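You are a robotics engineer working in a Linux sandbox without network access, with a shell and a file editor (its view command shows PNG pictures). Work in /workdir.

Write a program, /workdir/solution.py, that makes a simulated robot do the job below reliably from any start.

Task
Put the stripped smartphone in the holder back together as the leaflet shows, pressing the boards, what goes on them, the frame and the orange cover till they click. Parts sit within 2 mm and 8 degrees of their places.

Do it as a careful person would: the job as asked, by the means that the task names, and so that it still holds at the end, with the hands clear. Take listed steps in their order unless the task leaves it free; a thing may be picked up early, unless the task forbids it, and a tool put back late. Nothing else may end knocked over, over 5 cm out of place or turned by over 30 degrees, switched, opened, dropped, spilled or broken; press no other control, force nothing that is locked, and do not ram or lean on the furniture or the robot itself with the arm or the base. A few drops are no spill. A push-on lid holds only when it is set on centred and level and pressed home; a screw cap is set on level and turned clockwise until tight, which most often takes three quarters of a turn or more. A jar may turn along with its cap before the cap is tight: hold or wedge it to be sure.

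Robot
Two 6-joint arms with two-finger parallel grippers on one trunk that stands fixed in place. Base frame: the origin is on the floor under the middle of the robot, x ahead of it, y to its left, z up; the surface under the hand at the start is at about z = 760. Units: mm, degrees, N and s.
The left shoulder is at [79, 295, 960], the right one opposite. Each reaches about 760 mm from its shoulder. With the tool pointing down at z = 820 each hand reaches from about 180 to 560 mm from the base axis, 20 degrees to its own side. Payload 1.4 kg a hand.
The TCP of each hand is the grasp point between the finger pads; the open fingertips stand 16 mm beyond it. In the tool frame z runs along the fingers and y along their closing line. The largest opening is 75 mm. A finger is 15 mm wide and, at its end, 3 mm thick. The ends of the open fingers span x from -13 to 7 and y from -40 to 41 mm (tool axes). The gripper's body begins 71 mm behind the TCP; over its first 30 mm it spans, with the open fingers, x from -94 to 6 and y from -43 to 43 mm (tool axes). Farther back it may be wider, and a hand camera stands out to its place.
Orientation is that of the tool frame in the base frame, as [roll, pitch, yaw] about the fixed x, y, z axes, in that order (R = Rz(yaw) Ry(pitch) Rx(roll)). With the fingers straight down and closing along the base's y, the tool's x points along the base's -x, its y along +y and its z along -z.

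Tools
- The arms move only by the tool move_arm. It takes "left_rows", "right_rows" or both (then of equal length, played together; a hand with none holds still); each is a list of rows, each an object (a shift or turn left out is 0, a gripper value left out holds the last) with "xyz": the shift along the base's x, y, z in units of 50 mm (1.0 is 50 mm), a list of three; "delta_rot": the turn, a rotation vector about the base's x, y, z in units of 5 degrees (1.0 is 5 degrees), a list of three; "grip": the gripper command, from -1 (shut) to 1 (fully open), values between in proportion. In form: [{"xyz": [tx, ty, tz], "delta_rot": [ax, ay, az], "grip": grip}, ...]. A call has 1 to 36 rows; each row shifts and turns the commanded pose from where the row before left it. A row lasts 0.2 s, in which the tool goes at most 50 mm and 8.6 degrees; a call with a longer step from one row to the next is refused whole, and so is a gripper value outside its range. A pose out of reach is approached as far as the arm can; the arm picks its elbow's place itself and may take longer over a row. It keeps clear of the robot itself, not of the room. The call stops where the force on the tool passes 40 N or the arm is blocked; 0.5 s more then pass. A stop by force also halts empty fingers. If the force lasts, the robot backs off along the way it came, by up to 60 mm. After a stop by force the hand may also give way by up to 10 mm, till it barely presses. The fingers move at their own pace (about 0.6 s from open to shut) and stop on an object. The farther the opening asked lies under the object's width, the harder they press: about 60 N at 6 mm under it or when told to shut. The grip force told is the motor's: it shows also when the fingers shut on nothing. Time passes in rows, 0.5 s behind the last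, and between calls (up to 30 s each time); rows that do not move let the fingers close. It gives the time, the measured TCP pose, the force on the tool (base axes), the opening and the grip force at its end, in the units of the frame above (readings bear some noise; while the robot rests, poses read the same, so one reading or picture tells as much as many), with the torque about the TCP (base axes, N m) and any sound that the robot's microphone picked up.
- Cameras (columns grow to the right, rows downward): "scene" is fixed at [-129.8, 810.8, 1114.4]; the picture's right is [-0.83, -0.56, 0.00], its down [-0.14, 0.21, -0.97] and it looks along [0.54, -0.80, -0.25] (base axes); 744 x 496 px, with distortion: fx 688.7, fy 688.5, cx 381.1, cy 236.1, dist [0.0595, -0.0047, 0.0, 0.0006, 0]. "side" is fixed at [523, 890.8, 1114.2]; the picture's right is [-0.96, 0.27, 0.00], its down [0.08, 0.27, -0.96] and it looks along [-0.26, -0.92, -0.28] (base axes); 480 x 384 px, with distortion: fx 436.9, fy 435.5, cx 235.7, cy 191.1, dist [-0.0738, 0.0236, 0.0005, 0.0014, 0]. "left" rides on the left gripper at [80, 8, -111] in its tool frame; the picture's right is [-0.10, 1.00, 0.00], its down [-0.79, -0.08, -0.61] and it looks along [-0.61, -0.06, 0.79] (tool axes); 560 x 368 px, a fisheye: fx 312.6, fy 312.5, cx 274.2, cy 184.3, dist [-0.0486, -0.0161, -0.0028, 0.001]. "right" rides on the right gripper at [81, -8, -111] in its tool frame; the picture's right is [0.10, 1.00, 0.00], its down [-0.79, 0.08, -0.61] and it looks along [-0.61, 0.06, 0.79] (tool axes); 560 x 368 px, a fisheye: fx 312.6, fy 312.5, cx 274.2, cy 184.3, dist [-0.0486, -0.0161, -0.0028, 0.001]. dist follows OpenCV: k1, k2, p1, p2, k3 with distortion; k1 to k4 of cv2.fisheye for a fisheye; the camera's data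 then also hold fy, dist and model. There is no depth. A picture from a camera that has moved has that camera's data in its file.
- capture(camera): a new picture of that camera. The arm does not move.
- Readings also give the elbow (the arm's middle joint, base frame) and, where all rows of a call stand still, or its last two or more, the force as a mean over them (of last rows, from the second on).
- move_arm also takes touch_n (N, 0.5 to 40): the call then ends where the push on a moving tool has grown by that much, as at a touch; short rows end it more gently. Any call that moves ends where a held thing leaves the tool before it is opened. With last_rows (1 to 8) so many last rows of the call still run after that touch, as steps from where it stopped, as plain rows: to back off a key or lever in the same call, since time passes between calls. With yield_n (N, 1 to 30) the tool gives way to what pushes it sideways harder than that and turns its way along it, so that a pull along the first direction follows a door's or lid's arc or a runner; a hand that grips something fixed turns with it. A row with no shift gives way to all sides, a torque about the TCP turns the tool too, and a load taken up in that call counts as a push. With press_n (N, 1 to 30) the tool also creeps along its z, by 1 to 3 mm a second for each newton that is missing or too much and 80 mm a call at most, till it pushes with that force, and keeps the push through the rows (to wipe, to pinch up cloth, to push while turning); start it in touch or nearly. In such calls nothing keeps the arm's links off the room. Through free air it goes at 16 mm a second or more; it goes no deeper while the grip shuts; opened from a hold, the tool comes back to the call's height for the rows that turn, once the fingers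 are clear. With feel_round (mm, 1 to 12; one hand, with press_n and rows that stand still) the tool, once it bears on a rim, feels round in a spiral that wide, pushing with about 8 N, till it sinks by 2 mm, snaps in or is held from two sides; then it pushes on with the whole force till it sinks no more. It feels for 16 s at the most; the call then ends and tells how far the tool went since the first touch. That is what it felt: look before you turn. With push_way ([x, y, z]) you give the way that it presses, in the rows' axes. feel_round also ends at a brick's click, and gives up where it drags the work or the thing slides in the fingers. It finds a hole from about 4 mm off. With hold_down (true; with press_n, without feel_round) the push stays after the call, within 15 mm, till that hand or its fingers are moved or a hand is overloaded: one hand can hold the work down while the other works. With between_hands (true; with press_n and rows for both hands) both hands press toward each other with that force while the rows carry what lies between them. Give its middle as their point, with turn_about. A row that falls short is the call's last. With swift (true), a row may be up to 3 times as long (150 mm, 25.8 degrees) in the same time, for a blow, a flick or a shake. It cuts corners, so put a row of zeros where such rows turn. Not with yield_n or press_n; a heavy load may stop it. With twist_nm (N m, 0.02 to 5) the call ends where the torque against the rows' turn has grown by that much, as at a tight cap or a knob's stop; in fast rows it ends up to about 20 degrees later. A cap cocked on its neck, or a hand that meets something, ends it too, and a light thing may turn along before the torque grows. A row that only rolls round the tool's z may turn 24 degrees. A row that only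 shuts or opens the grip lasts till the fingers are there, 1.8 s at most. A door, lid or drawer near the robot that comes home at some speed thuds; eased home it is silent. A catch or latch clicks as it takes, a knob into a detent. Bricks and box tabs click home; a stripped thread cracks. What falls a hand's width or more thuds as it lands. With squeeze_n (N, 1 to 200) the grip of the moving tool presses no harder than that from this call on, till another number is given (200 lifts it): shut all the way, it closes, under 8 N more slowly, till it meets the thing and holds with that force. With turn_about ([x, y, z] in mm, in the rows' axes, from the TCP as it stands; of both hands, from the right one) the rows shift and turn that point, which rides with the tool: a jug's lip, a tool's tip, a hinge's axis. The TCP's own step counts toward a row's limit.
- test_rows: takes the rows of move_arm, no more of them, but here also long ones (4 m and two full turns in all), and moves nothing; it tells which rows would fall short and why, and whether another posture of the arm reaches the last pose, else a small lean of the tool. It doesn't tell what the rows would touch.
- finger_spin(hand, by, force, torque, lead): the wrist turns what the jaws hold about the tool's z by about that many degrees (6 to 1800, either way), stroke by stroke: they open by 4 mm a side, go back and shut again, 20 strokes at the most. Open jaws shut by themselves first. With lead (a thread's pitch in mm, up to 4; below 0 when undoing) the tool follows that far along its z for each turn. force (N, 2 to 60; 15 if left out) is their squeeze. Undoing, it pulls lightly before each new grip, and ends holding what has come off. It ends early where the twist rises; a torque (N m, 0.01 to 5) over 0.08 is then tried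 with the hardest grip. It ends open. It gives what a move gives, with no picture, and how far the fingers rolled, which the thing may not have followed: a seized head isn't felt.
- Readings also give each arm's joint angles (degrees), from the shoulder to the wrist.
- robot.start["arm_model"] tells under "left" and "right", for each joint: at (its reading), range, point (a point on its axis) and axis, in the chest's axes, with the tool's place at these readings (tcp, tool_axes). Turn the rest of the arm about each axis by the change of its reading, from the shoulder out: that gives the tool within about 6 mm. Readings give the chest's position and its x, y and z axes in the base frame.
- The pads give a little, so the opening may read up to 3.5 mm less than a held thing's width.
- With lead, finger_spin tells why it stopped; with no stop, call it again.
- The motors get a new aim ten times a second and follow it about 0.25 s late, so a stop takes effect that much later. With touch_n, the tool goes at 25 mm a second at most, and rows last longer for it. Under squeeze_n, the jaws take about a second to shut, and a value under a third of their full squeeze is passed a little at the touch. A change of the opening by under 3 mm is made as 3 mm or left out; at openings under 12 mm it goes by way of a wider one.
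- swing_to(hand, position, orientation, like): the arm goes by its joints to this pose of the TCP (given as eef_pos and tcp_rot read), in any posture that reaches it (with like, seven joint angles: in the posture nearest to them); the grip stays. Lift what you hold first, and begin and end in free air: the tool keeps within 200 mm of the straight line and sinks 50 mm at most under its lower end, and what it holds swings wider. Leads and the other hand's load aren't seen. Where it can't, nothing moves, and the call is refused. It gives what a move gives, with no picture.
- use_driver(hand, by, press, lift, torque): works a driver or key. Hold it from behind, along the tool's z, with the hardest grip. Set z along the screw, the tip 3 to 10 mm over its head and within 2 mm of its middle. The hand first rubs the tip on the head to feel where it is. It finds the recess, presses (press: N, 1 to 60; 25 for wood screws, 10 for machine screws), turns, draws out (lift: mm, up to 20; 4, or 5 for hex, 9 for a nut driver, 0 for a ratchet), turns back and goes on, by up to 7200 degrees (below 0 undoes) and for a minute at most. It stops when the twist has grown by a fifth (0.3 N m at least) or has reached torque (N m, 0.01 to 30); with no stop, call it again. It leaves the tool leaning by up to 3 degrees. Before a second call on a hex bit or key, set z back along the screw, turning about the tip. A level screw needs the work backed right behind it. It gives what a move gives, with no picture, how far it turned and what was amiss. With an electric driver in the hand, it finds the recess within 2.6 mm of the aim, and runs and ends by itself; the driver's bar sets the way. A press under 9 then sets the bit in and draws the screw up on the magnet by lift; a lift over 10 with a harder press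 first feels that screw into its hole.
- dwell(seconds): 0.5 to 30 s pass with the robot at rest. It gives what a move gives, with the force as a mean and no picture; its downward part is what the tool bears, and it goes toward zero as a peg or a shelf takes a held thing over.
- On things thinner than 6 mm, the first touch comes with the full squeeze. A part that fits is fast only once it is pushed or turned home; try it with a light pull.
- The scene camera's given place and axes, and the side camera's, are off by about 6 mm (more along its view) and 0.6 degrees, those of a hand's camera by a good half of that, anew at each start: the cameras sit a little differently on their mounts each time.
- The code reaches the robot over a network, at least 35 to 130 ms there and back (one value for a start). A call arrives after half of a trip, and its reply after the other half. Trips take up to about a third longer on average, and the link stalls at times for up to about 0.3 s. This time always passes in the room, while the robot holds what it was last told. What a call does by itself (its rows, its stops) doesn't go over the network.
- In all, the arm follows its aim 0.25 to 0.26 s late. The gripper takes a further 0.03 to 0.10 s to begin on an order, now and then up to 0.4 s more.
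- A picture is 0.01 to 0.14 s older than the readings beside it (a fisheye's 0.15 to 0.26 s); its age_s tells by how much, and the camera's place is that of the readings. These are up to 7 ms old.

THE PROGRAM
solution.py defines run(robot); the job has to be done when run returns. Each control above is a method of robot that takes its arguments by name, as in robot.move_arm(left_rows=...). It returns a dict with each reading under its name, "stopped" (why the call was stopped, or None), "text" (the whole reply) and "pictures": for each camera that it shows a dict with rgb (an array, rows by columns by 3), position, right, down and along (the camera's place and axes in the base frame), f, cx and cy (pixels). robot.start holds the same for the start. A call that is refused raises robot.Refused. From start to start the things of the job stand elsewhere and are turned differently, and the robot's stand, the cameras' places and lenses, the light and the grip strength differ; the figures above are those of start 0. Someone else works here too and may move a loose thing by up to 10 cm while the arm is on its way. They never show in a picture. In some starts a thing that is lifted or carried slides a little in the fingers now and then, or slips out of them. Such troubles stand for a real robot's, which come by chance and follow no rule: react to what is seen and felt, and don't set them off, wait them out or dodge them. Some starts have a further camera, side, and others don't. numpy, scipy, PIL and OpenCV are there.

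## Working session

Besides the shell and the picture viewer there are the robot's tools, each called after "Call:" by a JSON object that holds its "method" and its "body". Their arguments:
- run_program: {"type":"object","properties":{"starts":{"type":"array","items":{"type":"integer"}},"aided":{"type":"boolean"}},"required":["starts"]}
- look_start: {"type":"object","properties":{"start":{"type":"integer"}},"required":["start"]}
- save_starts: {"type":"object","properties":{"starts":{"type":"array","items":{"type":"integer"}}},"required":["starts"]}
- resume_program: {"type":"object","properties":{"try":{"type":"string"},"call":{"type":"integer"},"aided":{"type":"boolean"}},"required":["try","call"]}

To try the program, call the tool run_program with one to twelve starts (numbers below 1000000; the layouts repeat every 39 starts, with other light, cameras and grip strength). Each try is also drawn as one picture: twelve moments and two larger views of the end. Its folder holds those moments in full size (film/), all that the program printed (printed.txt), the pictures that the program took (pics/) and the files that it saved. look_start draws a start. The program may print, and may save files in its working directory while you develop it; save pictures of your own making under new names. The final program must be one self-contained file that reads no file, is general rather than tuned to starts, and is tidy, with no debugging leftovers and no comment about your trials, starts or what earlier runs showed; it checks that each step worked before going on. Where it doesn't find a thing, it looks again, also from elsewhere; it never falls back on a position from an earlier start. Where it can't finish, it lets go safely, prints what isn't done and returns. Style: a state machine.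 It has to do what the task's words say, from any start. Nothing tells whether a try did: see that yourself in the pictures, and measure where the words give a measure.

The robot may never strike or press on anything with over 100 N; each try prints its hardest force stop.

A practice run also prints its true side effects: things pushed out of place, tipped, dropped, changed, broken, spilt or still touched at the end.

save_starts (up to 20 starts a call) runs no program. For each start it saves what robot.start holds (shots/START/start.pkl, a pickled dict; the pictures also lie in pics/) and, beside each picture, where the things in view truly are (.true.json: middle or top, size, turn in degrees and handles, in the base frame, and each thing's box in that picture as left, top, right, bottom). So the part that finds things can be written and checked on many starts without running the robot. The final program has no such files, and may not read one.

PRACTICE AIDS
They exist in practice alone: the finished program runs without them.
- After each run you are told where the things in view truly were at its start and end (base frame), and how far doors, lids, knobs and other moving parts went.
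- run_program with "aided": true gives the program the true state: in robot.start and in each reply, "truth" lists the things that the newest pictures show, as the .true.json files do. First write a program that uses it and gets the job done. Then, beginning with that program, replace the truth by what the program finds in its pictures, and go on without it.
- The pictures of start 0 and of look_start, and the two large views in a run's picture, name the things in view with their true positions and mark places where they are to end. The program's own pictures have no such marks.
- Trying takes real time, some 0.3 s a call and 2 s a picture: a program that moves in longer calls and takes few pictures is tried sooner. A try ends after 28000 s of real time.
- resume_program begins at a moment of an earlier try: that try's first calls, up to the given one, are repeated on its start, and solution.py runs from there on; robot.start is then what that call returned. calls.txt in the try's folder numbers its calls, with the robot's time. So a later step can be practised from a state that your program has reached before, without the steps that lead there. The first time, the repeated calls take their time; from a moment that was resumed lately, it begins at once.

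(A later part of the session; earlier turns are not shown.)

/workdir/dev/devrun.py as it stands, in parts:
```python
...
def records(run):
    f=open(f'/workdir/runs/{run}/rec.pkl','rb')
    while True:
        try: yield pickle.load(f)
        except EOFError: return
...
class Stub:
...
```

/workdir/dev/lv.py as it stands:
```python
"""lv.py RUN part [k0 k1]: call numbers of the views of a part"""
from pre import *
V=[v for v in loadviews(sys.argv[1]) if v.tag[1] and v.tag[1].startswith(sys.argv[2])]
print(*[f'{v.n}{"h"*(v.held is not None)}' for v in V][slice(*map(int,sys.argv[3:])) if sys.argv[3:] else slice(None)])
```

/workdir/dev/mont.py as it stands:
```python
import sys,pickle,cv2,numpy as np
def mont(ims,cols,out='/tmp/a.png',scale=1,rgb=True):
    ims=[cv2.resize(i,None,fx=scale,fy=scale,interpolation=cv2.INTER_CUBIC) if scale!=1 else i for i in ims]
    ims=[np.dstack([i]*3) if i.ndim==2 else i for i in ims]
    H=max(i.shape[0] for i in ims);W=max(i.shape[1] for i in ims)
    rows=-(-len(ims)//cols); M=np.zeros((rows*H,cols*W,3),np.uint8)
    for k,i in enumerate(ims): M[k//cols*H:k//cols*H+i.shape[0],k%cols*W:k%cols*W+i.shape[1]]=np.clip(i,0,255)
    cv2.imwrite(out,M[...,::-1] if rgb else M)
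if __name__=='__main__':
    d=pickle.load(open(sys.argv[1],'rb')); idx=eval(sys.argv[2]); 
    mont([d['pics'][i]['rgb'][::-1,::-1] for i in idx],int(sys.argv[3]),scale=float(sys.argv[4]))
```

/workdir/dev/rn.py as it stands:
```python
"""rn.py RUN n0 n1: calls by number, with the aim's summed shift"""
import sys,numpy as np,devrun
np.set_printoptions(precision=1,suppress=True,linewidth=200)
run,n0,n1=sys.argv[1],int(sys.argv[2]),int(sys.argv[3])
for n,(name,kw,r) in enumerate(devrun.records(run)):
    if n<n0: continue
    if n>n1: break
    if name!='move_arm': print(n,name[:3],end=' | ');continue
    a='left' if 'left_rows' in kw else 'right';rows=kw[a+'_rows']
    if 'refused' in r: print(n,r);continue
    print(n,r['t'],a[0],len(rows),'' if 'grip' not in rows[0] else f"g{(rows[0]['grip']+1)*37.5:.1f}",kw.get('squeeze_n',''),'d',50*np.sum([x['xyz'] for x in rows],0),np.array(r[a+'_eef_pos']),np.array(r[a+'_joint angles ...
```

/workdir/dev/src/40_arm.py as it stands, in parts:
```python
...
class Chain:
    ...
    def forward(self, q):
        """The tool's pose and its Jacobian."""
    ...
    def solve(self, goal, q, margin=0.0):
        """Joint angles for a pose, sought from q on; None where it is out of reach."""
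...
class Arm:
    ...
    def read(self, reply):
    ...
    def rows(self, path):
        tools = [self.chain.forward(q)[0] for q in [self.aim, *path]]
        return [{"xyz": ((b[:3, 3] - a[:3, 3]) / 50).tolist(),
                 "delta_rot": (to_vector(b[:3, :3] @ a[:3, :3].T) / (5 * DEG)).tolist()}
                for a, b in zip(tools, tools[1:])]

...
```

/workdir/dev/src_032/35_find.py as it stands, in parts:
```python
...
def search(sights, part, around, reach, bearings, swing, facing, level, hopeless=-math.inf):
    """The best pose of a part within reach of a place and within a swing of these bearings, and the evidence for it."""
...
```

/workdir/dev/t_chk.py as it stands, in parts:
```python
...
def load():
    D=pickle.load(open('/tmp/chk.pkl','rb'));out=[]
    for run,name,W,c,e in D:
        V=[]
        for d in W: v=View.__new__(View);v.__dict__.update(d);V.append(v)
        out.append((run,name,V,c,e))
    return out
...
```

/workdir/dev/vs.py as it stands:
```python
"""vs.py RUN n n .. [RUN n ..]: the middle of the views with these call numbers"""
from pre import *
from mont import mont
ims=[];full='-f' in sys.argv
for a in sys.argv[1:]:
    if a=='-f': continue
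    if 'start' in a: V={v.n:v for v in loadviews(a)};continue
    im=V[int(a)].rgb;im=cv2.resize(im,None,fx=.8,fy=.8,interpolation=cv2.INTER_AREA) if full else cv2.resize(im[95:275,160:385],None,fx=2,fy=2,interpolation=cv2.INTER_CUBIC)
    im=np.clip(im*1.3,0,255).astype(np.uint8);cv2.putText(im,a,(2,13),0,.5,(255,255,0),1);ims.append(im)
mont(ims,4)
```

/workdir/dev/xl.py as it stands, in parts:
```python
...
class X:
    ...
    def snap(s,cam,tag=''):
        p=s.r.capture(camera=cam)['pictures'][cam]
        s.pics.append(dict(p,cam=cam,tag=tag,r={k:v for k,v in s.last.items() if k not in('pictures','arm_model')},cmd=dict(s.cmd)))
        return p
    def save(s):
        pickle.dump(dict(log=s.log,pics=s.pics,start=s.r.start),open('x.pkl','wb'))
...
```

View /tmp/a.png

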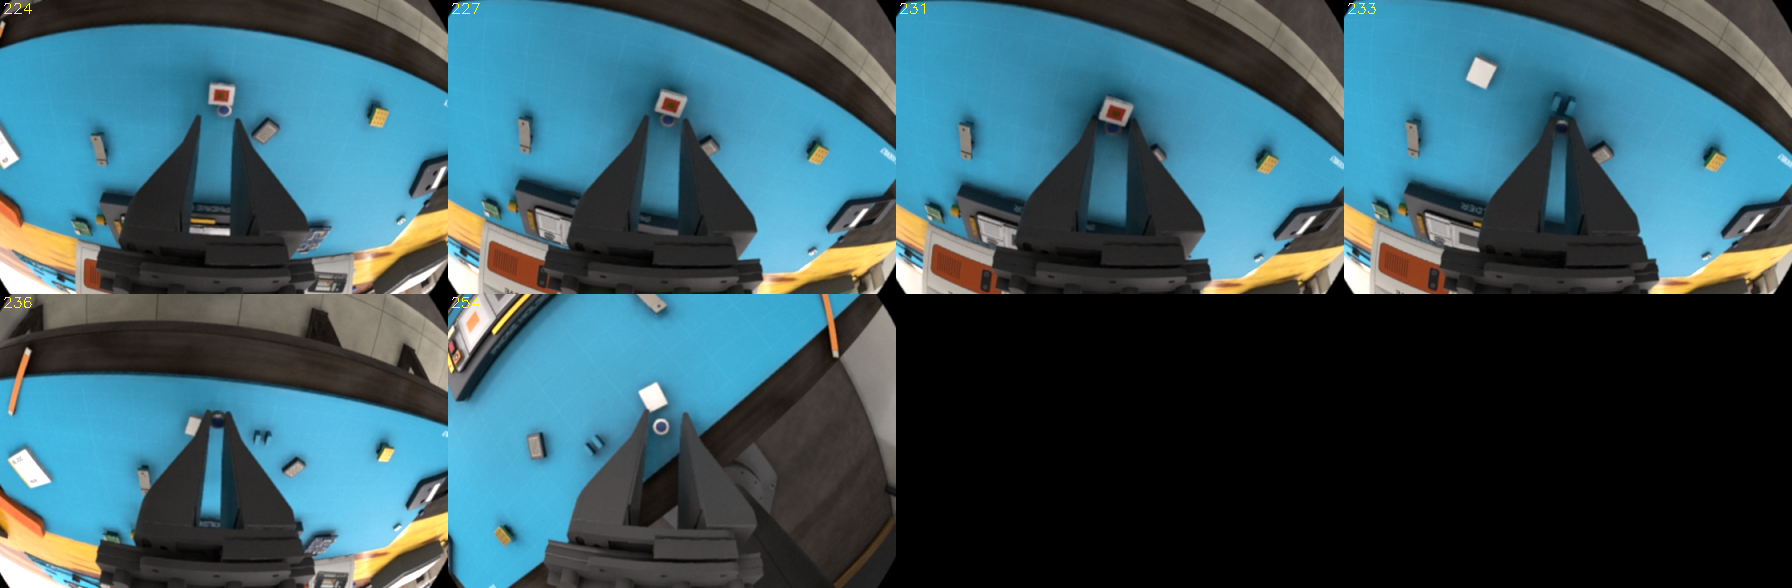

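```bash
cd /workdir/runs; for f in 02[1-9]*/log.txt 03*/log.txt; do grep -B3 "slipped" $f | grep -E "^== |slipped" | tr '\n' ' ' | sed "s/ cpu [0-9]*//g; s/  */ /g; s|^|$(dirname $f) |" | cut -c1-420; grep -q slipped $f && echo; done; ls -d 02[1-9]* 03* | wc -l; grep -n "TRAVEL_Z =\|^STAND_Z\|TIP_HALF.*=\|TIP_Z.*=" ../dev/src/*
```

```text
029_start180 == LAY_DOWN headphone module t 172.6 TROUBLE the part slipped out of the fingers stopped in row 3 (left hand): the held thing left the tool; the commanded pose is now the measured one 

029_start186 == INSERT link strip t 1844.5 TROUBLE the part slipped out of the fingers stopped in row 1 (left hand): the held thing left the tool; the commanded pose is now the measured one 

91
../dev/src/20_shapes.py:49:TRAVEL_Z = 68.0
../dev/src/20_shapes.py:82:TIP_Z, TIP_HALF, TIP_THICK = 15.9, 6.0, 2.7
```

```bash
cd /workdir/dev; cat > pl <<'EOF'
#!/bin/bash
# pl 'glob' firstword : one line a run for a part
for d in /workdir/runs/$1; do [ -f $d/log.txt ] && awk -v n=$(basename $d) -v p=$2 '/^== /{on=($3==p && $2!="AUDIT")} on&&/hold|shut|missed|landed|cornered|level|sight|pressed|rubbed|opened|TROUBLE|^== (PRESS|RUB|EXAMINE|LAY|SURVEY)/{s=$0; gsub(/ +/," ",s); sub(/ t [0-9.]+ cpu.*/,"",s); if(s~/^==/){split(s,w," ");s=" ="w[2]}; sub(/landed [0-9]+ \[[^]]*\] ->/,"L",s); sub(/pressed \[[^]]*\]/,"P",s); if(s~/ P /)sub(/ \[.*/,"",s); sub(/sight [a-z ]* score/,"S",s); if(s~/opened/){sub(/opened.*snap.: /,"O ",s);sub(/, .pop.: /,"-",s);sub(/}/,"",s)}; if(s~/hold/)sub(/\) .*/,")",s); o=o s} END{if(o)print n, o}' $d/log.txt; done | sed "s/\[ /[/g; s/'//g; s/ \]/]/g" | cut -c1-${3:-600}
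EOF
chmod +x pl; ./pl '032*' connector
```

```text
032_start196  hold (left, 0, -90, 0) shut -0.7 out 0.26 1.0 L [-0.28 0.22 1.24] yaw -0.2 P True O 9-0
032_start198  hold (right, 0, -90, -3) shut -0.6 out 1.69 1.0 L [-0.69 -0.13 -0.3] yaw 0.0 P False P False L [-0.09 0.47 -0.24] yaw -0.1 P False P False O 8-0 S 0.25 [0.26 0.16 0.28 -5.34 4.31 0.63] S 0.36 [0.1 0.61 1.43 1.55 0.04 0.81] =PRESS P True
032_start199  hold (left, 0, -90, 0) shut -0.9 out -0.95 1.0 shut -0.7 out 0.19 1.0 L [-0.03 0.51 1.05] yaw -0.2 P True O 10-1
032_start200  hold (right, 0, -90, -3) shut -0.6 out 1.86 1.0 L [0.11 -0.13 -0.3] yaw -0.4 P False P False L [0.07 -0.27 -0.16] yaw 0.2 P False P False O 9-1 S 0.46 [-0.93 0.18 1.74 -2.15 0.96 -1.61] =PRESS P True
032_start201  hold (right, 0, 90, 0) shut -0.7 out -1.46 1.0 shut -0.7 out 0.62 1.0 L [-1.12 0.46 1.16] yaw -0.1 P True O 9-0
032_start202  hold (right, 0, -90, -2) shut -0.8 out 1.09 1.0 L [0.36 0.69 0.7] yaw -0.0 P True O 9-0
032_start203  hold (left, 0, 90, -2) shut -0.7 out -0.21 1.0 shut -0.7 out 0.78 1.0 L [-0.51 0.22 0.74] yaw -0.2 P True O 8-1 S 0.27 [0.05 0.57 0.43 0.21 3.79 2.18] =PRESS P True
032_start204  hold (left, 0, 90, 0) shut -0.8 out -0.36 1.0 shut -0.8 out 0.12 1.0 L [-0.35 0.36 1.07] yaw 0.1 P True O 9-0
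032_start205  hold (left, 0, -90, 1) shut -0.8 out -3.58 1.0 missed -29.8 22.4 stopped in row 2 (left hand): the held thing left the tool; the commanded pose is now the measured one =EXAMINE =SURVEY =EXAMINE =SURVEY =SURVEY =EXAMINE =SURVEY
032_start206  hold (left, 0, -90, 0) shut -0.7 out -1.22 1.0 shut -0.7 out -1.03 1.0 shut -0.9 out -1.12 1.0 shut -0.9 out -0.54 1.0 L [-0.04 0.52 1.96] yaw 0.2 P True O 9-0
032_start207  hold (right, 0, -90, -3) shut -0.7 out 2.56 1.0 L [-0.34 0.44 -0.3] yaw 0.1 P True O 8-0
```

```bash
cd /workdir/dev; python lv.py 032_start205 connector 0 8; grep -h "at grasp" ../runs/032*/log.txt | awk '{print $3}' | sort -n | uniq -c | tr '\n' ';'; echo; grep -h "at grasp 10" ../runs/032*/log.txt | sed 's/  */ /g'
```

```text
651 655 658 660h 672 677 679 681
     27 0;     36 1;     77 2;     39 3;     41 4;     25 5;     23 6;     11 7;      9 8;      7 9;     16 10;
 at grasp 10 [-0.16 -0.15 -0.46 -0.31 0.07 0.27] [48.06 57.96 62.17 58.57 89.72 52.33]
 at grasp 10 [-4.72 0.57 -1.11 -0.52 -0.61 -1.42] [ 11.53 40.37 95.41 28.47 100.63 29.45]
 at grasp 10 [-1.2 0.12 -0.93 -0.32 -0.46 -0.23] [17.14 63.73 50.41 67.05 89.28 15.36]
 at grasp 10 [-0.35 -0.7 -0.19 -0.02 -0.18 0.02] [48.83 65.56 51.9 21.64 82.07 -5.79]
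 at grasp 10 [ 1.06 1.82 0.69 -0.22 0.08 0.29] [54.84 53.32 70.86 54.78 89.89 84.12]
 at grasp 10 [ 0.92 1.05 -2.72 -0.65 0.32 -0.38] [ 62.61 63.6 60.19 42.9 118.3 -111.32]
 at grasp 10 [-1.54 -0.04 0.14 -5.1 -0.48 -8.66] [32.25 59.05 61.76 26.32 97.78 18.01]
 at grasp 10 [ 0.9 -2.9 2.62 0.09 0.2 0.77] [ 39.95 66.24 48.27 40.66 105.09 29.54]
 at grasp 10 [ 0.76 0.48 0.54 -0.08 0.19 0.03] [ 29.19 66.31 48.37 40.56 104.99 29.64]
 at grasp 10 [-0.12 1.03 0.44 -0.35 0.25 0.7 ] [-25.3 47.62 82.88 50.21 89.01 43.05]
 at grasp 10 [-0.33 -0.31 1.43 0.09 0. 0.32] [ 24.62 49.15 76.91 50.47 82. -62.4 ]
 at grasp 10 [ 0.6 -0.31 -1.56 -0.77 -0.08 -4.02] [ 53.06 57.66 59.73 54.52 84.5 -33.18]
 at grasp 10 [-0.36 -0.03 0.48 0.15 -0.11 -0.18] [40.75 70.1 42.95 66.28 73.2 94.07]
 at grasp 10 [-0.01 -4.62 -4.43 0.42 1.85 -0.29] [ 56.12 51.11 88.66 44.89 120.45 -75.72]
 at grasp 10 [ 0.55 -0.98 -1.2 -0.59 1.74 0. ] [ 54.57 39.91 113.78 13.28 122.66 -109.8 ]
 at grasp 10 [-0.42 2.95 -3.52 -1.71 -1.53 -2.52] [ 29.85 43.51 93.1 39.25 47.81 -89.49]
```

```bash
cd /workdir/dev; python rn.py 032_start205 655 674 | cut -c1-200; python vs.py 032_start205 658 660 672 677
```

```text
655 cap | 656 932.2 l 3   d [ 1.7  1.1 -1.6] [360.8 -87.1 796.3] [ 53.1  58.8  57.7  55.2  84.4 -33.2] F [ 1.8 -2.3 -0.2] w 39.7 0.0  
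657 933.4 l 3   d [ 0.1  1.1 -0.6] [359.8 -86.1 795. ] [ 53.1  58.9  57.9  55.2  84.5 -33.2] F [ 5.4 -6.8 -0.9] w 39.7 0.1  
658 cap | 659 935.8 l 7 g0.0 45.0 d [0. 0. 0.] [358.8 -83.5 791.8] [ 53.   58.9  58.6  54.9  84.5 -33.1] F [-1.3  1.9 -0.2] w 29.0 45.0  
660 cap | 661 937.8 l 5 g39.8 10 d [0. 0. 0.] [358.9 -83.5 791.9] [ 53.   58.9  58.6  54.9  84.5 -33.1] F [-0.4  0.7 -0.7] w 39.8 0.0  
662 939.1 l 3   d [-0.3 -0.3  3.4] [359.8 -84.3 795.8] [ 53.   58.4  58.6  55.1  84.5 -33.2] F [ 1.7 -1.4 -0.7] w 39.8 0.0  
663 940.3 l 3   d [-0.8  0.3 -0.1] [360.4 -84.7 797.5] [ 53.   58.4  58.3  55.4  84.5 -33.3] F [ 1.7 -3.6  0.1] w 39.8 0.1  
664 941.5 l 3   d [-1.1  0.5 -1.3] [359.5 -83.4 794.3] [ 53.   58.4  58.9  54.9  84.5 -33.3] F [ 4.8 -6.7 -1.1] w 39.8 0.0  
665 942.7 l 3   d [-0.6 -0.3  0.9] [358.7 -84.6 799.2] [ 53.1  57.8  58.9  55.1  84.4 -33.4] F [ 1.4 -0.9 -0.7] w 39.8 0.1  
666 943.9 l 3   d [-0.   0.6 -2.5] [360.4 -85.6 801.9] [ 53.   58.3  57.5  56.2  84.5 -33.4] F [-4.   3.3 -0.5] w 39.8 0.2  
667 945.1 l 3   d [-1.9  1.9 -6.2] [356.1 -80.8 790.5] [ 53.1  58.2  60.3  54.2  84.5 -33.1] F [-1.5  0.1 -0.9] w 39.8 0.0  
668 946.4 l 3   d [ 2.4 -2.9  5.2] [359.1 -84.5 794.5] [ 53.1  58.1  59.5  54.2  84.6 -33.1] F [ 0.5  0.3 -0.8] w 39.8 0.1  
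669 947.6 l 3   d [-0.4  0.5  0.8] [358.9 -84.2 794.9] [ 53.1  58.   59.6  54.2  84.6 -33.2] F [ 4.3 -5.9 -0.8] w 39.8 0.0  
670 948.8 l 3   d [-0.3  0.3  0.5] [358.6 -82.3 794.2] [ 53.   57.8  60.1  54.1  84.5 -33.2] F [ 0.7  0.  -0.9] w 39.8 0.0  
671 950.0 l 3   d [-0.1 -0.9  1. ] [358.5 -83.2 797.1] [ 53.   57.7  59.7  54.5  84.5 -33.2] F [-5.3  6.2  0.4] w 39.8 0.1  
672 cap | 673 952.0 l 7 g0.0 45.0 d [0. 0. 0.] [359.  -83.1 797.2] [ 53.   57.6  59.8  54.4  84.6 -33.2] F [ 0.6 -1.1 -0.4] w 0.0 22.4 stopped in row 2 (left hand): the held thing left the tool; the c
674 954.2 l 7 g39.8 10 d [0. 0. 0.] [358.8 -83.2 797.2] [ 53.   57.6  59.8  54.4  84.7 -33.2] F [ 0.2  0.6 -0.5] w 40.0 0.1  
```

View /tmp/a.png

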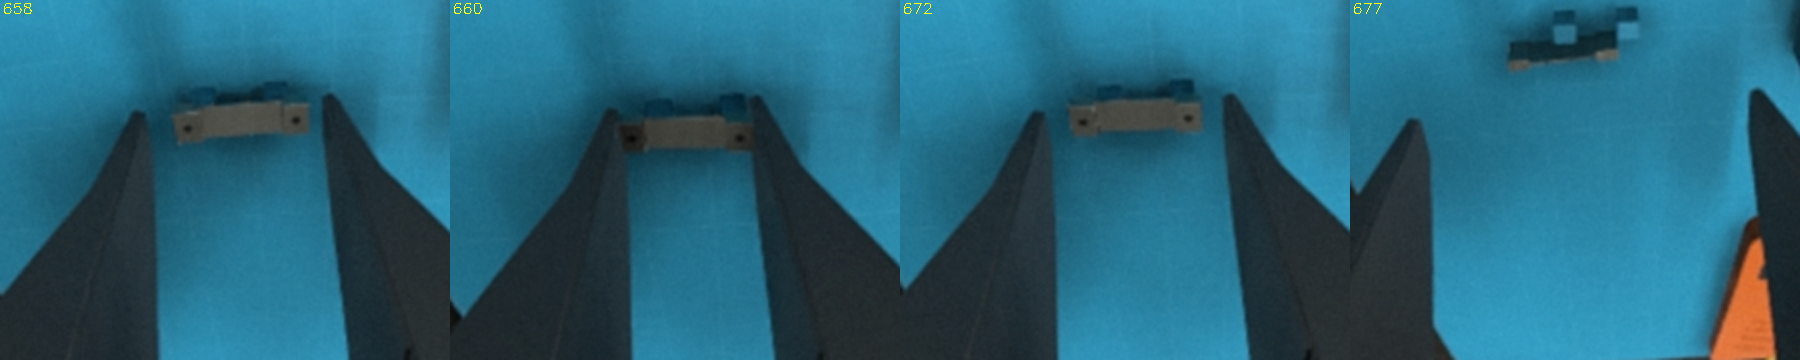

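```bash
cd /workdir/dev; cat > fric6.py <<'EOF'
from pre import *
import glob
D=[];G=[]
for ri,d in enumerate(sorted(glob.glob('/workdir/runs/032*'))):
    run=d.split('/')[-1];st=pickle.load(open(f'/workdir/shots/{int(run.split("start")[1])%39}/start.pkl','rb'))
    A={n:Arm(devrun.Stub(st),n,Counter()) for n in('left','right')};prev={}
    for n,(name,kw,r) in enumerate(devrun.records(run)):
        if name!='move_arm' or 'refused' in r: continue
        a='left' if 'left_rows' in kw else 'right';rows=kw[a+'_rows'];arm=A[a];arm.read(r)
        q=arm.q;J=arm.chain.forward(q)[1]
        wr=np.r_[arm.force,1000*np.array(r[a+'_ft_torque'])];w=J.T@wr/Arm.STIFFNESS/DEG
        p=prev.get(a);prev[a]=q,w,arm.reading[2,3]
        if p is None or r['stopped']: continue
        t6=np.array([[*np.array(x['xyz'])*50,*np.array(x['delta_rot'])*5*DEG] for x in rows])
        if 3<=len(rows)<=5 and not np.abs(t6[-1]).any() and np.abs(t6[-2]).any() and np.abs(p[1][1:3]).max()<2.5 and np.abs(w[1:3]).max()<2.5:
            k=-np.linalg.solve(J,t6[-2])/DEG;c=np.linalg.solve(arm.chain.forward((q+p[0])/2)[1],t6.sum(0))/DEG
            D.append((*k,*c,*(q-p[0])/DEG,*p[1],*w,*q/DEG,ri*2+(a=='left'),n))
        if not np.abs(t6).any() and rows[0].get('grip')==-1 and kw.get('squeeze_n',0)>10: G.append((*(q-p[0])/DEG,*p[1],*w))
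D=np.array(D);G=np.array(G);np.save('/tmp/f6.npy',D);np.save('/tmp/g6.npy',G)
EOF
python fric6.py; cat > fric7.py <<'EOF'
import numpy as np
np.set_printoptions(precision=2,suppress=True,linewidth=150)
D=np.load('/tmp/f6.npy');G=np.load('/tmp/g6.npy');k,c,got,w0,w1,q=(D[:,6*i:6*i+6] for i in range(6));DEG=np.pi/180
print(len(D),len(G))
for j in range(6):
    s=(abs(k[:,j])>.15)&(got[:,j]*np.sign(k[:,j])>.12);e=(got-c)[s,j];sg=np.sign(k[s,j])
    A0=np.column_stack([k[s,j],sg,sg*np.sin(q[s,1]*DEG),c[s,j],np.ones(s.sum())]);A=np.column_stack([w0[s,j],A0])
    f=lambda A,y:(lambda x:(x,(y-A@x).std().round(2)))(np.linalg.lstsq(A,y,rcond=None)[0])
    print(j,s.sum(),'w sd',w0[:,j].std().round(2),'e sd',e.std().round(2),'without',f(A0,e)[1],'with',*f(A,e))
    print('    dw vs (c-got)',*f(np.column_stack([(c-got)[:,j]]),(w1-w0)[:,j]),' drift sd',G[:,j].std().round(2),'corr with w',np.corrcoef(G[:,j],G[:,6+j])[0,1].round(2))
EOF
python fric7.py
```

```text
4882 309
0 1158 w sd 0.33 e sd 0.12 without 0.1 with [-0.03  0.12  0.08 -0.07 -0.09  0.  ] 0.1
    dw vs (c-got) [-0.74] 0.38  drift sd 0.05 corr with w 0.11
1 2702 w sd 0.54 e sd 0.37 without 0.36 with [-0.12  0.18  0.17 -0.43 -0.04  0.06] 0.35
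    dw vs (c-got) [-0.23] 0.59  drift sd 0.09 corr with w -0.06
2 1708 w sd 0.67 e sd 0.49 without 0.47 with [-0.12 -0.22  0.05  0.27 -0.02 -0.01] 0.46
    dw vs (c-got) [-0.4] 0.87  drift sd 0.14 corr with w -0.11
3 2405 w sd 3.96 e sd 0.89 without 0.52 with [-0.01  1.03 -0.22  0.04 -0.04  0.08] 0.51
    dw vs (c-got) [-0.93] 5.17  drift sd 0.19 corr with w -0.13
4 1010 w sd 0.99 e sd 0.4 without 0.25 with [ 0.01  0.74 -0.24  0.07 -0.09 -0.01] 0.25
    dw vs (c-got) [-0.8] 0.93  drift sd 0.12 corr with w -0.03
5 659 w sd 0.68 e sd 0.21 without 0.19 with [-0.04  0.53 -0.24  0.05 -0.07 -0.  ] 0.19
    dw vs (c-got) [-0.64] 0.88  drift sd 0.06 corr with w -0.04
```

```bash
cd /workdir/dev; python - <<'EOF'
import glob,re,numpy as np
np.set_printoptions(precision=2,suppress=True,linewidth=150)
R=[]
for f in glob.glob('/workdir/runs/032*/log.txt'):
    L=open(f).read().split('\n');part=''
    for i,l in enumerate(L):
        if l.startswith('== '): part=l.split()[2]
        if 'at grasp' in l:
            t=np.array(re.search(r'\[(.*?)\]',l).group(1).split(),float);nx=[x for x in L[i+1:i+5] if 'shut' in x or 'missed' in x][0]
            R.append((part,int(l.split()[2]),t,'missed' in nx,float(nx.split()[3])-float(nx.split()[4]) if 'shut' in nx else np.nan,f[14:26]))
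T=np.array([r[2] for r in R]);print(np.percentile(abs(T),[50,80,90,95,98],axis=0))
for r in R:
    if r[3] or abs(r[2][2])>1.1 or abs(r[2][:2]).max()>2.2: print(r[0],r[1],r[2],'MISSED' if r[3] else round(r[4],1),r[5])
for p in sorted({r[0] for r in R}): print(p,np.nanpercentile([r[4] for r in R if r[0]==p],[5,25,50,75,95]),sum(r[0]==p for r in R))
EOF
```

```text
[[0.44 0.48 0.34 0.17 0.11 0.29]
 [0.89 0.95 0.59 0.44 0.24 0.99]
 [1.12 1.18 0.76 0.8  0.34 1.62]
 [1.3  1.52 0.97 1.17 0.47 2.5 ]
 [1.65 1.98 1.94 1.78 0.96 3.37]]
earpiece 10 [-4.72  0.57 -1.11 -0.52 -0.61 -1.42] MISSED 032_start197
shield 5 [-0.25  1.47  0.04 -0.44 -0.25 -1.52] MISSED 032_start197
shield 8 [-0.67 -0.33  0.56 -0.53 -0.85  1.08] MISSED 032_start197
shield 6 [-0.68  0.56 -0.08  0.63  0.87  0.31] MISSED 032_start197
shield 8 [ 1.1   1.09  0.38 -0.01  0.18  1.75] MISSED 032_start197
vibration 10 [-0.01 -4.62 -4.43  0.42  1.85 -0.29] 3.9 032_start207
sim 10 [ 0.55 -0.98 -1.2  -0.59  1.74  0.  ] -4.6 032_start207
sim 4 [ 0.83 -1.17 -1.96  0.73  0.02  1.09] -6.7 032_start207
sim 10 [-0.42  2.95 -3.52 -1.71 -1.53 -2.52] MISSED 032_start207
shield 4 [ 1.74  0.59 -0.77  1.8  -0.19  3.16] MISSED 032_start207
selfie 10 [ 0.9  -2.9   2.62  0.09  0.2   0.77] -4.6 032_start204
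mid 6 [ 0.57  0.76  0.48 -0.48 -0.27  0.19] MISSED 032_start204
mid 5 [-0.74 -0.63  1.15 -0.04 -0.28  0.03] -0.7 032_start204
rear 10 [ 0.92  1.05 -2.72 -0.65  0.32 -0.38] 3.6 032_start199
headphone 2 [ 0.58  0.67  1.27  0.22  0.09 -2.03] -1.4 032_start202
earpiece 2 [ 0.16 -1.63  0.15  0.25 -0.97  0.08] MISSED 032_start202
rear 8 [-0.85  0.19 -0.3  -0.13  0.01 -0.02] MISSED 032_start202
logic 10 [-0.33 -0.31  1.43  0.09  0.    0.32] -2.2 032_start205
connector 10 [ 0.6  -0.31 -1.56 -0.77 -0.08 -4.02] MISSED 032_start205
headphone 5 [-13.17  -2.8   -5.33   1.59  -1.72   0.62] MISSED 032_start201
headphone 4 [-5.9   6.64 -3.08 -0.7  -1.15  3.01] MISSED 032_start201
selfie 1 [2.36 0.02 0.66 0.94 0.49 1.55] -2.8 032_start198
selfie 1 [ 1.24 -0.18 -1.85 -0.25  0.4  -1.2 ] -0.5 032_start198
battery [-1.72 -1.31 -0.32  0.02  0.59] 17
charging [-0.36 -0.04  0.16  0.57  1.01] 12
connector [-2.78 -2.01 -1.04 -0.26  0.96] 19
earpiece [-2.64 -1.33 -1.1  -0.55 -0.01] 23
headphone [-5.55 -1.32 -0.87 -0.46 -0.15] 24
link [-1.21 -0.45 -0.08  0.2   1.13] 12
logic [-2.24 -1.66 -1.16 -0.36  0.1 ] 21
loudspeaker [-1.25 -0.61 -0.41 -0.19  0.52] 13
main [-1.4  -0.89 -0.35 -0.06  0.82] 14
mid [0.12 1.22 1.65 2.22 2.88] 18
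rear [-0.03  0.66  1.4   2.33  2.91] 21
selfie [-3.23 -1.14 -0.77 -0.42  1.23] 16
shield [-3.57 -1.86 -1.56 -0.48  0.37] 36
sim [-6.17 -4.34 -1.79 -0.72  0.06] 28
vibration [-1.84 -1.36 -0.76 -0.24  1.09] 19
wide [-5.75 -1.4  -1.01  0.06  0.54] 18
```

```bash
cd /workdir/dev; grep -H -B1 "missed" ../runs/032*/log.txt | grep missed | sed 's/  */ /g; s/..\/runs\///' | cut -c1-120; ./pl '032*' shield 420; ./pl '032*' sim 420
```

```text
032_start197/log.txt: missed -6.95 0.1 None
032_start197/log.txt: missed -11.15 53.4 None
032_start197/log.txt: missed 0.05 40.6 None
032_start197/log.txt: missed -14.05 17.5 stopped in row 3 (right hand): the held thing left the tool; the commanded pose
032_start197/log.txt: missed -11.15 53.0 None
032_start201/log.txt: missed -12.9 29.7 None
032_start201/log.txt: missed -12.9 35.4 None
032_start202/log.txt: missed -6.35 0.1 None
032_start202/log.txt: missed -59.05 17.7 None
032_start204/log.txt: missed -55.6 28.2 None
032_start205/log.txt: missed -29.8 22.4 stopped in row 2 (left hand): the held thing left the tool; the commanded pose i
032_start207/log.txt: missed -13.1 41.3 None
032_start207/log.txt: missed -11.15 53.9 None
032_start196  hold (left, 1, 0, 0) shut -1.35 out 0.29 2.1 shut -1.35 out 0.54 2.1 shut -1.35 out 1.47 2.1 L [-1.22 1.1 -0.22] yaw 0.1 cornered [-1. 1.] [-1.03 -1.1 -0.1] yaw 0.2 level [0.9 -0.5 0.3 -0.32 -0.23 -0.38] O 3-0 S 0.82 [-0.06 -0.56 1.28 0.87 0.41 -1.99] =PRESS P True
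032_start197  hold (left, 1, 0, 1) missed -11.15 53.4 None =EXAMINE hold (left, 0, -90, -5) shut -0.9 out -0.13 2.1 =LAY_DOWN O 3-0 =EXAMINE hold (right, 1, 0, 1) shut -0.15 out 0.98 2.1 L [-0.22 -1.93 0.22] yaw -0.6 cornered [-1. -1.] [0.27 -0.18 0.11] yaw -0.5 level [-0.1 -0.36 0.13 0.68 -0.03 -0.26] O 3-0 S 0.49 [-0.54 0.22 0.24 6.99 3.97 3.12] =PRESS P False P False S 0.62 [-0.83 0.43 0.45 9.82 4.27 2.59] =RUB ru
032_start198  hold (right, 1, 0, 3) shut -1.25 out 0.33 2.1 shut -1.25 out 0.7 2.1 shut -1.25 out 2.61 2.1 L [-0.64 -1.01 1.45] yaw 0.4 cornered [1. -1.] [1.49 -0.39 -0.55] yaw -0.0 level [1.72 -0.53 0.31 0.86 0.7 -0.09] O 3-0 S 0.95 [0.87 -0.25 1.27 0.46 -0.94 -1.35] =PRESS P True
032_start199  hold (left, 1, 0, 0) shut -1.35 out 1.57 2.1 L [-0.35 -0.47 2.12] yaw 0.3 cornered [1. -1.] [1.03 0.53 -0.31] yaw 0.2 level [0.76 -0.88 0.55 0.86 0.3 -0.2] O 3-0 S 0.70 [0.26 -1.15 1.24 -0.14 -0.89 0.22] =PRESS P True
032_start200  hold (left, 1, 0, 3) shut -1.15 out 0.28 2.1 shut -1.25 out 2.2 2.1 L [0.19 1.32 0.84] yaw 0.2 cornered [-1. 1.] [-1.6 -0.35 -0.1] yaw 0.2 level [1.31 0.04 0.13 -1.04 0. 0.11] O 3-0 S 0.88 [0.41 -0.52 1.61 -0.56 -0.12 0.36] =PRESS P True
032_start201  hold (right, 1, 0, 0) shut -1.35 out 1.95 2.1 L [0.46 -0.12 2.33] yaw -0.2 L [0.59 -0.04 0.08] yaw 0.4 cornered [-1. 1.] [-0.73 -0.54 0.04] yaw 0.6 level [0.44 0.06 0.77 -0.53 -1.05 0.22] O 3-0 S 0.83 [-0.04 0.41 1.39 3.56 1.38 0.65] =PRESS P True
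032_start202  hold (right, 1, 0, 1) shut -1.05 out -0.57 2.1 shut -1.25 out 1.07 2.1 L [-0.19 -0.14 -0.07] yaw -0.2 cornered [-1. -1.] [-0.43 1. -0.13] yaw -0.1 level [0.6 -0.9 0.7 0.83 -0.03 -0.02] O 3-0 S 0.86 [0.03 -0.97 1.4 -1.47 0.47 -1.36] =PRESS P True
032_start203  hold (left, 1, 0, 2) shut -1.05 out -0.68 2.1 shut -1.05 out 0.2 2.1 shut -1.05 out 0.42 2.1 shut -1.05 out 0.5 2.1 L [0.82 -0.93 0.01] yaw 0.1 cornered [-1. 1.] [-0.57 -1.83 -0.29] yaw 0.2 L [-0.51 -0.26 -0.13] yaw -0.7 cornered [-1. -1.] [-0.51 -1.71 -0.18] yaw -0.6 L [-0.19 -0.69 2.02] yaw -0.2 L [-0.37 -0.84 1.55] yaw 0.1 cornered [1. -1.] [6.01 2.4 0.22] yaw 0.1 L [-0.65 1.38 1.08] yaw 0.3 cornered
032_start204  hold (left, 1, 0, 0) shut -1.05 out 1.2 2.1 L [-0.44 0.99 0.26] yaw 0.3 cornered [-1. 1.] [-0.99 -0.86 0.7] yaw 0.2 level [1.64 -0.43 0.13 -0.9 -0.5 -0.03] O 3-0 S 0.81 [0.25 -0.46 1.42 1.04 0.33 -0.61] =PRESS P True
032_start205  hold (left, 1, 0, 1) shut -1.05 out 1.29 2.1 L [-0.79 -0.19 -0.3] yaw 0.4 cornered [-1. 1.] [-0.75 -0.65 -0.18] yaw 0.4 level [0.39 -0.21 0.49 -1.27 0.1 0.31] O 3-0 S 0.95 [-0.5 -0.28 1.13 0.52 0.94 -0.93] =PRESS P True
032_start206  hold (left, 1, 0, 0) shut -1.15 out 1.71 2.1 L [-0.66 1.15 -0.11] yaw 0.2 cornered [-1. 1.] [-1.49 -1.12 -0.53] yaw 0.4 level [1.16 -0.25 -0.49 -0.85 -0.18 -0.32] O 3-0 S 0.70 [-0.23 0.11 1.5 0.88 -0.76 -0.94] =PRESS P True
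032_start207  hold (left, 1, 0, 3) missed -11.15 53.9 None =EXAMINE hold (right, 0, 90, -5) shut -0.9 out -1.46 2.1 =LAY_DOWN O 2-0 =EXAMINE hold (right, 1, 0, 3) shut -1.25 out -1.47 2.1 shut -0.95 out 0.14 2.1 shut -0.95 out 0.31 2.1 shut -0.95 out 0.41 2.1 L [0.17 0.48 -0.25] yaw -0.1 cornered [-1. -1.] [-0.15 -1.24 -0.51] yaw -0.1 level [-0.36 1.06 0.22 0.75 0.45 0.23] O 2-0 S 0.91 [-2.3 1.57 1.4 0.97 -0.87 -1.73
032_start196  hold (left, 1, 0, 2) shut -1.2 out 0.06 2.1 shut -1.2 out 0.91 2.1 L [-1.43 0.42 -0.3] yaw -0.4 cornered [1. 1.] [-2.98 -2.36 -0.88] yaw -0.0 L [1.19 -0.78 -0.19] yaw -0.4 cornered [-1. -1.] [-1.6 0.27 -0.18] yaw -0.8 level [1.03 -0.61 0.55 0.99 -0.74 -0.08] O 2-0 S 1.28 [0.35 -0.23 1.51 -0.13 -0.41 2.83] =PRESS P True
032_start197  hold (left, 0, -90, 2) shut -1.3 out 2.16 2.1 L [-0.79 1.59 -0.3] yaw -0.2 cornered [1. 1.] [0.15 -1.63 -0.15] yaw -0.2 level [0.43 -0.72 0.62 -0.91 0.7 -0.35] O 2-0 S 1.08 [0.65 0.05 1.47 0.36 -0.48 0.75] =PRESS P True
032_start198  hold (right, 1, 0, 3) shut -1.1 out -0.66 2.1 shut -1.1 out 0.15 2.1 shut -1.5 out 1.39 2.1 L [-1.14 -2.07 0.23] yaw -0.7 L [0.04 0.61 0.01] yaw -0.4 cornered [-1. -1.] [-0.76 0.36 0.28] yaw -0.8 level [0.2 -0.62 0.83 0.41 0.07 -0.2] O 2-0 S 1.14 [0.47 -0.21 1.55 0.11 0.44 -0.81] =PRESS P True
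032_start199  hold (left, 1, 0, 0) shut -1.2 out 1.37 2.1 L [-1.54 -0.02 -0.3] yaw -0.4 cornered [1. 1.] [0.75 -1.94 -0.31] yaw -0.3 L [-0.73 0.2 0.66] yaw 0.1 cornered [1. -1.] [1.45 -1.64 -0.72] yaw 0.0 L [-0.95 0.41 -0.01] yaw -0.4 cornered [-1. -1.] [-1.21 -1.29 0.01] yaw -0.6 level [1.19 1.2 0.18 1.03 -0.99 -0.17] O 2-0 S 1.24 [0.41 2.34 1.47 0.11 0.14 0.51] =RUB rubbed [-0.17 -1.] [-1. -2. -0.01] rubbed [-0.17 
032_start200  hold (left, 1, 0, 4) shut -1.0 out -1.32 2.1 shut -1.2 out 0.31 2.1 shut -1.3 out 1.83 2.1 L [-0.18 0.4 -0.17] yaw -0.5 cornered [-1. -1.] [1.81 -0.94 -0.81] yaw -1.1 level [-5.7 -2.97 -0.47 0.48 -0.21 -0.29] L [-1.56 -1.15 -0.3] yaw -0.4 cornered [1. 1.] [1.66 -0.93 0.26] yaw 0.3 level [2.01 -0.06 0.46 -1.15 0.35 0.11] O 2-0 S 1.12 [0.5 -0.23 1.54 0.38 0.62 0.46] =PRESS P True
032_start201  hold (right, 1, 0, 0) shut -1.3 out 2.16 2.1 L [0.11 -0.56 2.61] yaw -0.4 L [-0.03 0.92 -0.07] yaw 0.2 cornered [1. -1.] [0.26 0.46 0.32] yaw -0.1 level [0.51 -0.87 1.19 1.06 0.92 -0.17] O 2-0 S 1.26 [0.45 -0.99 1.6 -0.14 0.38 0.37] =PRESS P True
032_start202  hold (right, 1, 0, 2) shut -1.2 out 1.75 2.1 L [-0.53 0.43 -0.3] yaw -0.3 cornered [-1. -1.] [-0.74 0.6 0.04] yaw -0.4 level [0.37 -0.56 0.85 0.73 -0.16 -0.08] O 2-0 S 1.09 [-0.21 -0.34 1.54 -0.51 0.11 -1.26] =PRESS P True
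032_start203  hold (left, 1, 0, 3) shut -1.3 out 1.92 2.1 L [-1.7 0.44 -0.3] yaw -0.1 cornered [1. 1.] [0.52 -0.81 -0.39] yaw 0.2 level [0.71 -0.31 0.62 -1.5 0.65 0.23] O 2-0 S 1.06 [0.04 -0.36 1.48 0.08 -0.5 1.61] =PRESS P False P False S 1.00 [-0.41 -0.37 1.41 -0.06 -0.12 4.32] =RUB rubbed [1. 0.94] [1.22 5.05 -0.52] S 1.08 [0.31 0.06 1.42 -0.23 -0.02 10.49] hold (left, 1, 0, 4) spot on holder 0.85 0.78 [-0.34 0.26
032_start204  hold (left, 1, 0, 0) shut -1.1 out -2.01 2.1 shut -1.1 out 0.84 2.1 L [-0.83 1.48 0.67] yaw 0.2 cornered [-1. 1.] [-0.97 -0.51 0.58] yaw 0.3 level [0.65 0.19 0.47 -1.23 -0.24 0.13] O 2-0 S 1.27 [-0.25 0.06 1.51 -0.64 1.3 1.21] =PRESS P True
032_start205  hold (left, 0, -90, 2) shut -1.3 out 1.12 2.1 L [0.14 0.36 -0.16] yaw -0.3 cornered [1. 1.] [0.02 -1.29 -0.1] yaw -0.2 level [0.46 -0.95 0.36 -1.1 0.61 0.09] O 2-0 S 1.23 [0.55 -0.01 1.49 0.43 -0.32 1.69] =PRESS P True
032_start206  hold (left, 1, 0, 0) shut -1.2 out 0.73 2.1 shut -1.2 out 1.15 2.1 L [0.97 0.16 3.1] yaw 0.3 L [0.08 -0.72 2.19] yaw -0.3 cornered [-1. -1.] [-0.46 0.54 0.5] yaw -0.3 level [0.35 -0.77 1.04 0.89 -0.59 -0.15] O 2-0 S 1.28 [0.08 -0.81 1.55 0.4 0.44 -0.99] =PRESS P True
032_start207  hold (left, 1, 0, 4) =EXAMINE =EXAMINE hold (right, 0, 90, -21) shut -0.9 out -2.48 2.1 =LAY_DOWN O 2-0 =EXAMINE hold (right, 0, -90, -14) shut -1.3 out -4.55 2.1 =LAY_DOWN O 2-0 =EXAMINE hold (right, 0, 90, -21) shut -0.9 out -1.66 2.1 =LAY_DOWN O 2-0 =EXAMINE hold (left, 0, 90, -14) shut -1.3 out -2.94 2.1 =LAY_DOWN O 2-0 =EXAMINE hold (left, 0, 90, -21) shut -0.9 out -2.81 2.1 =LAY_DOWN O 2-0 =EXAMIN
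```

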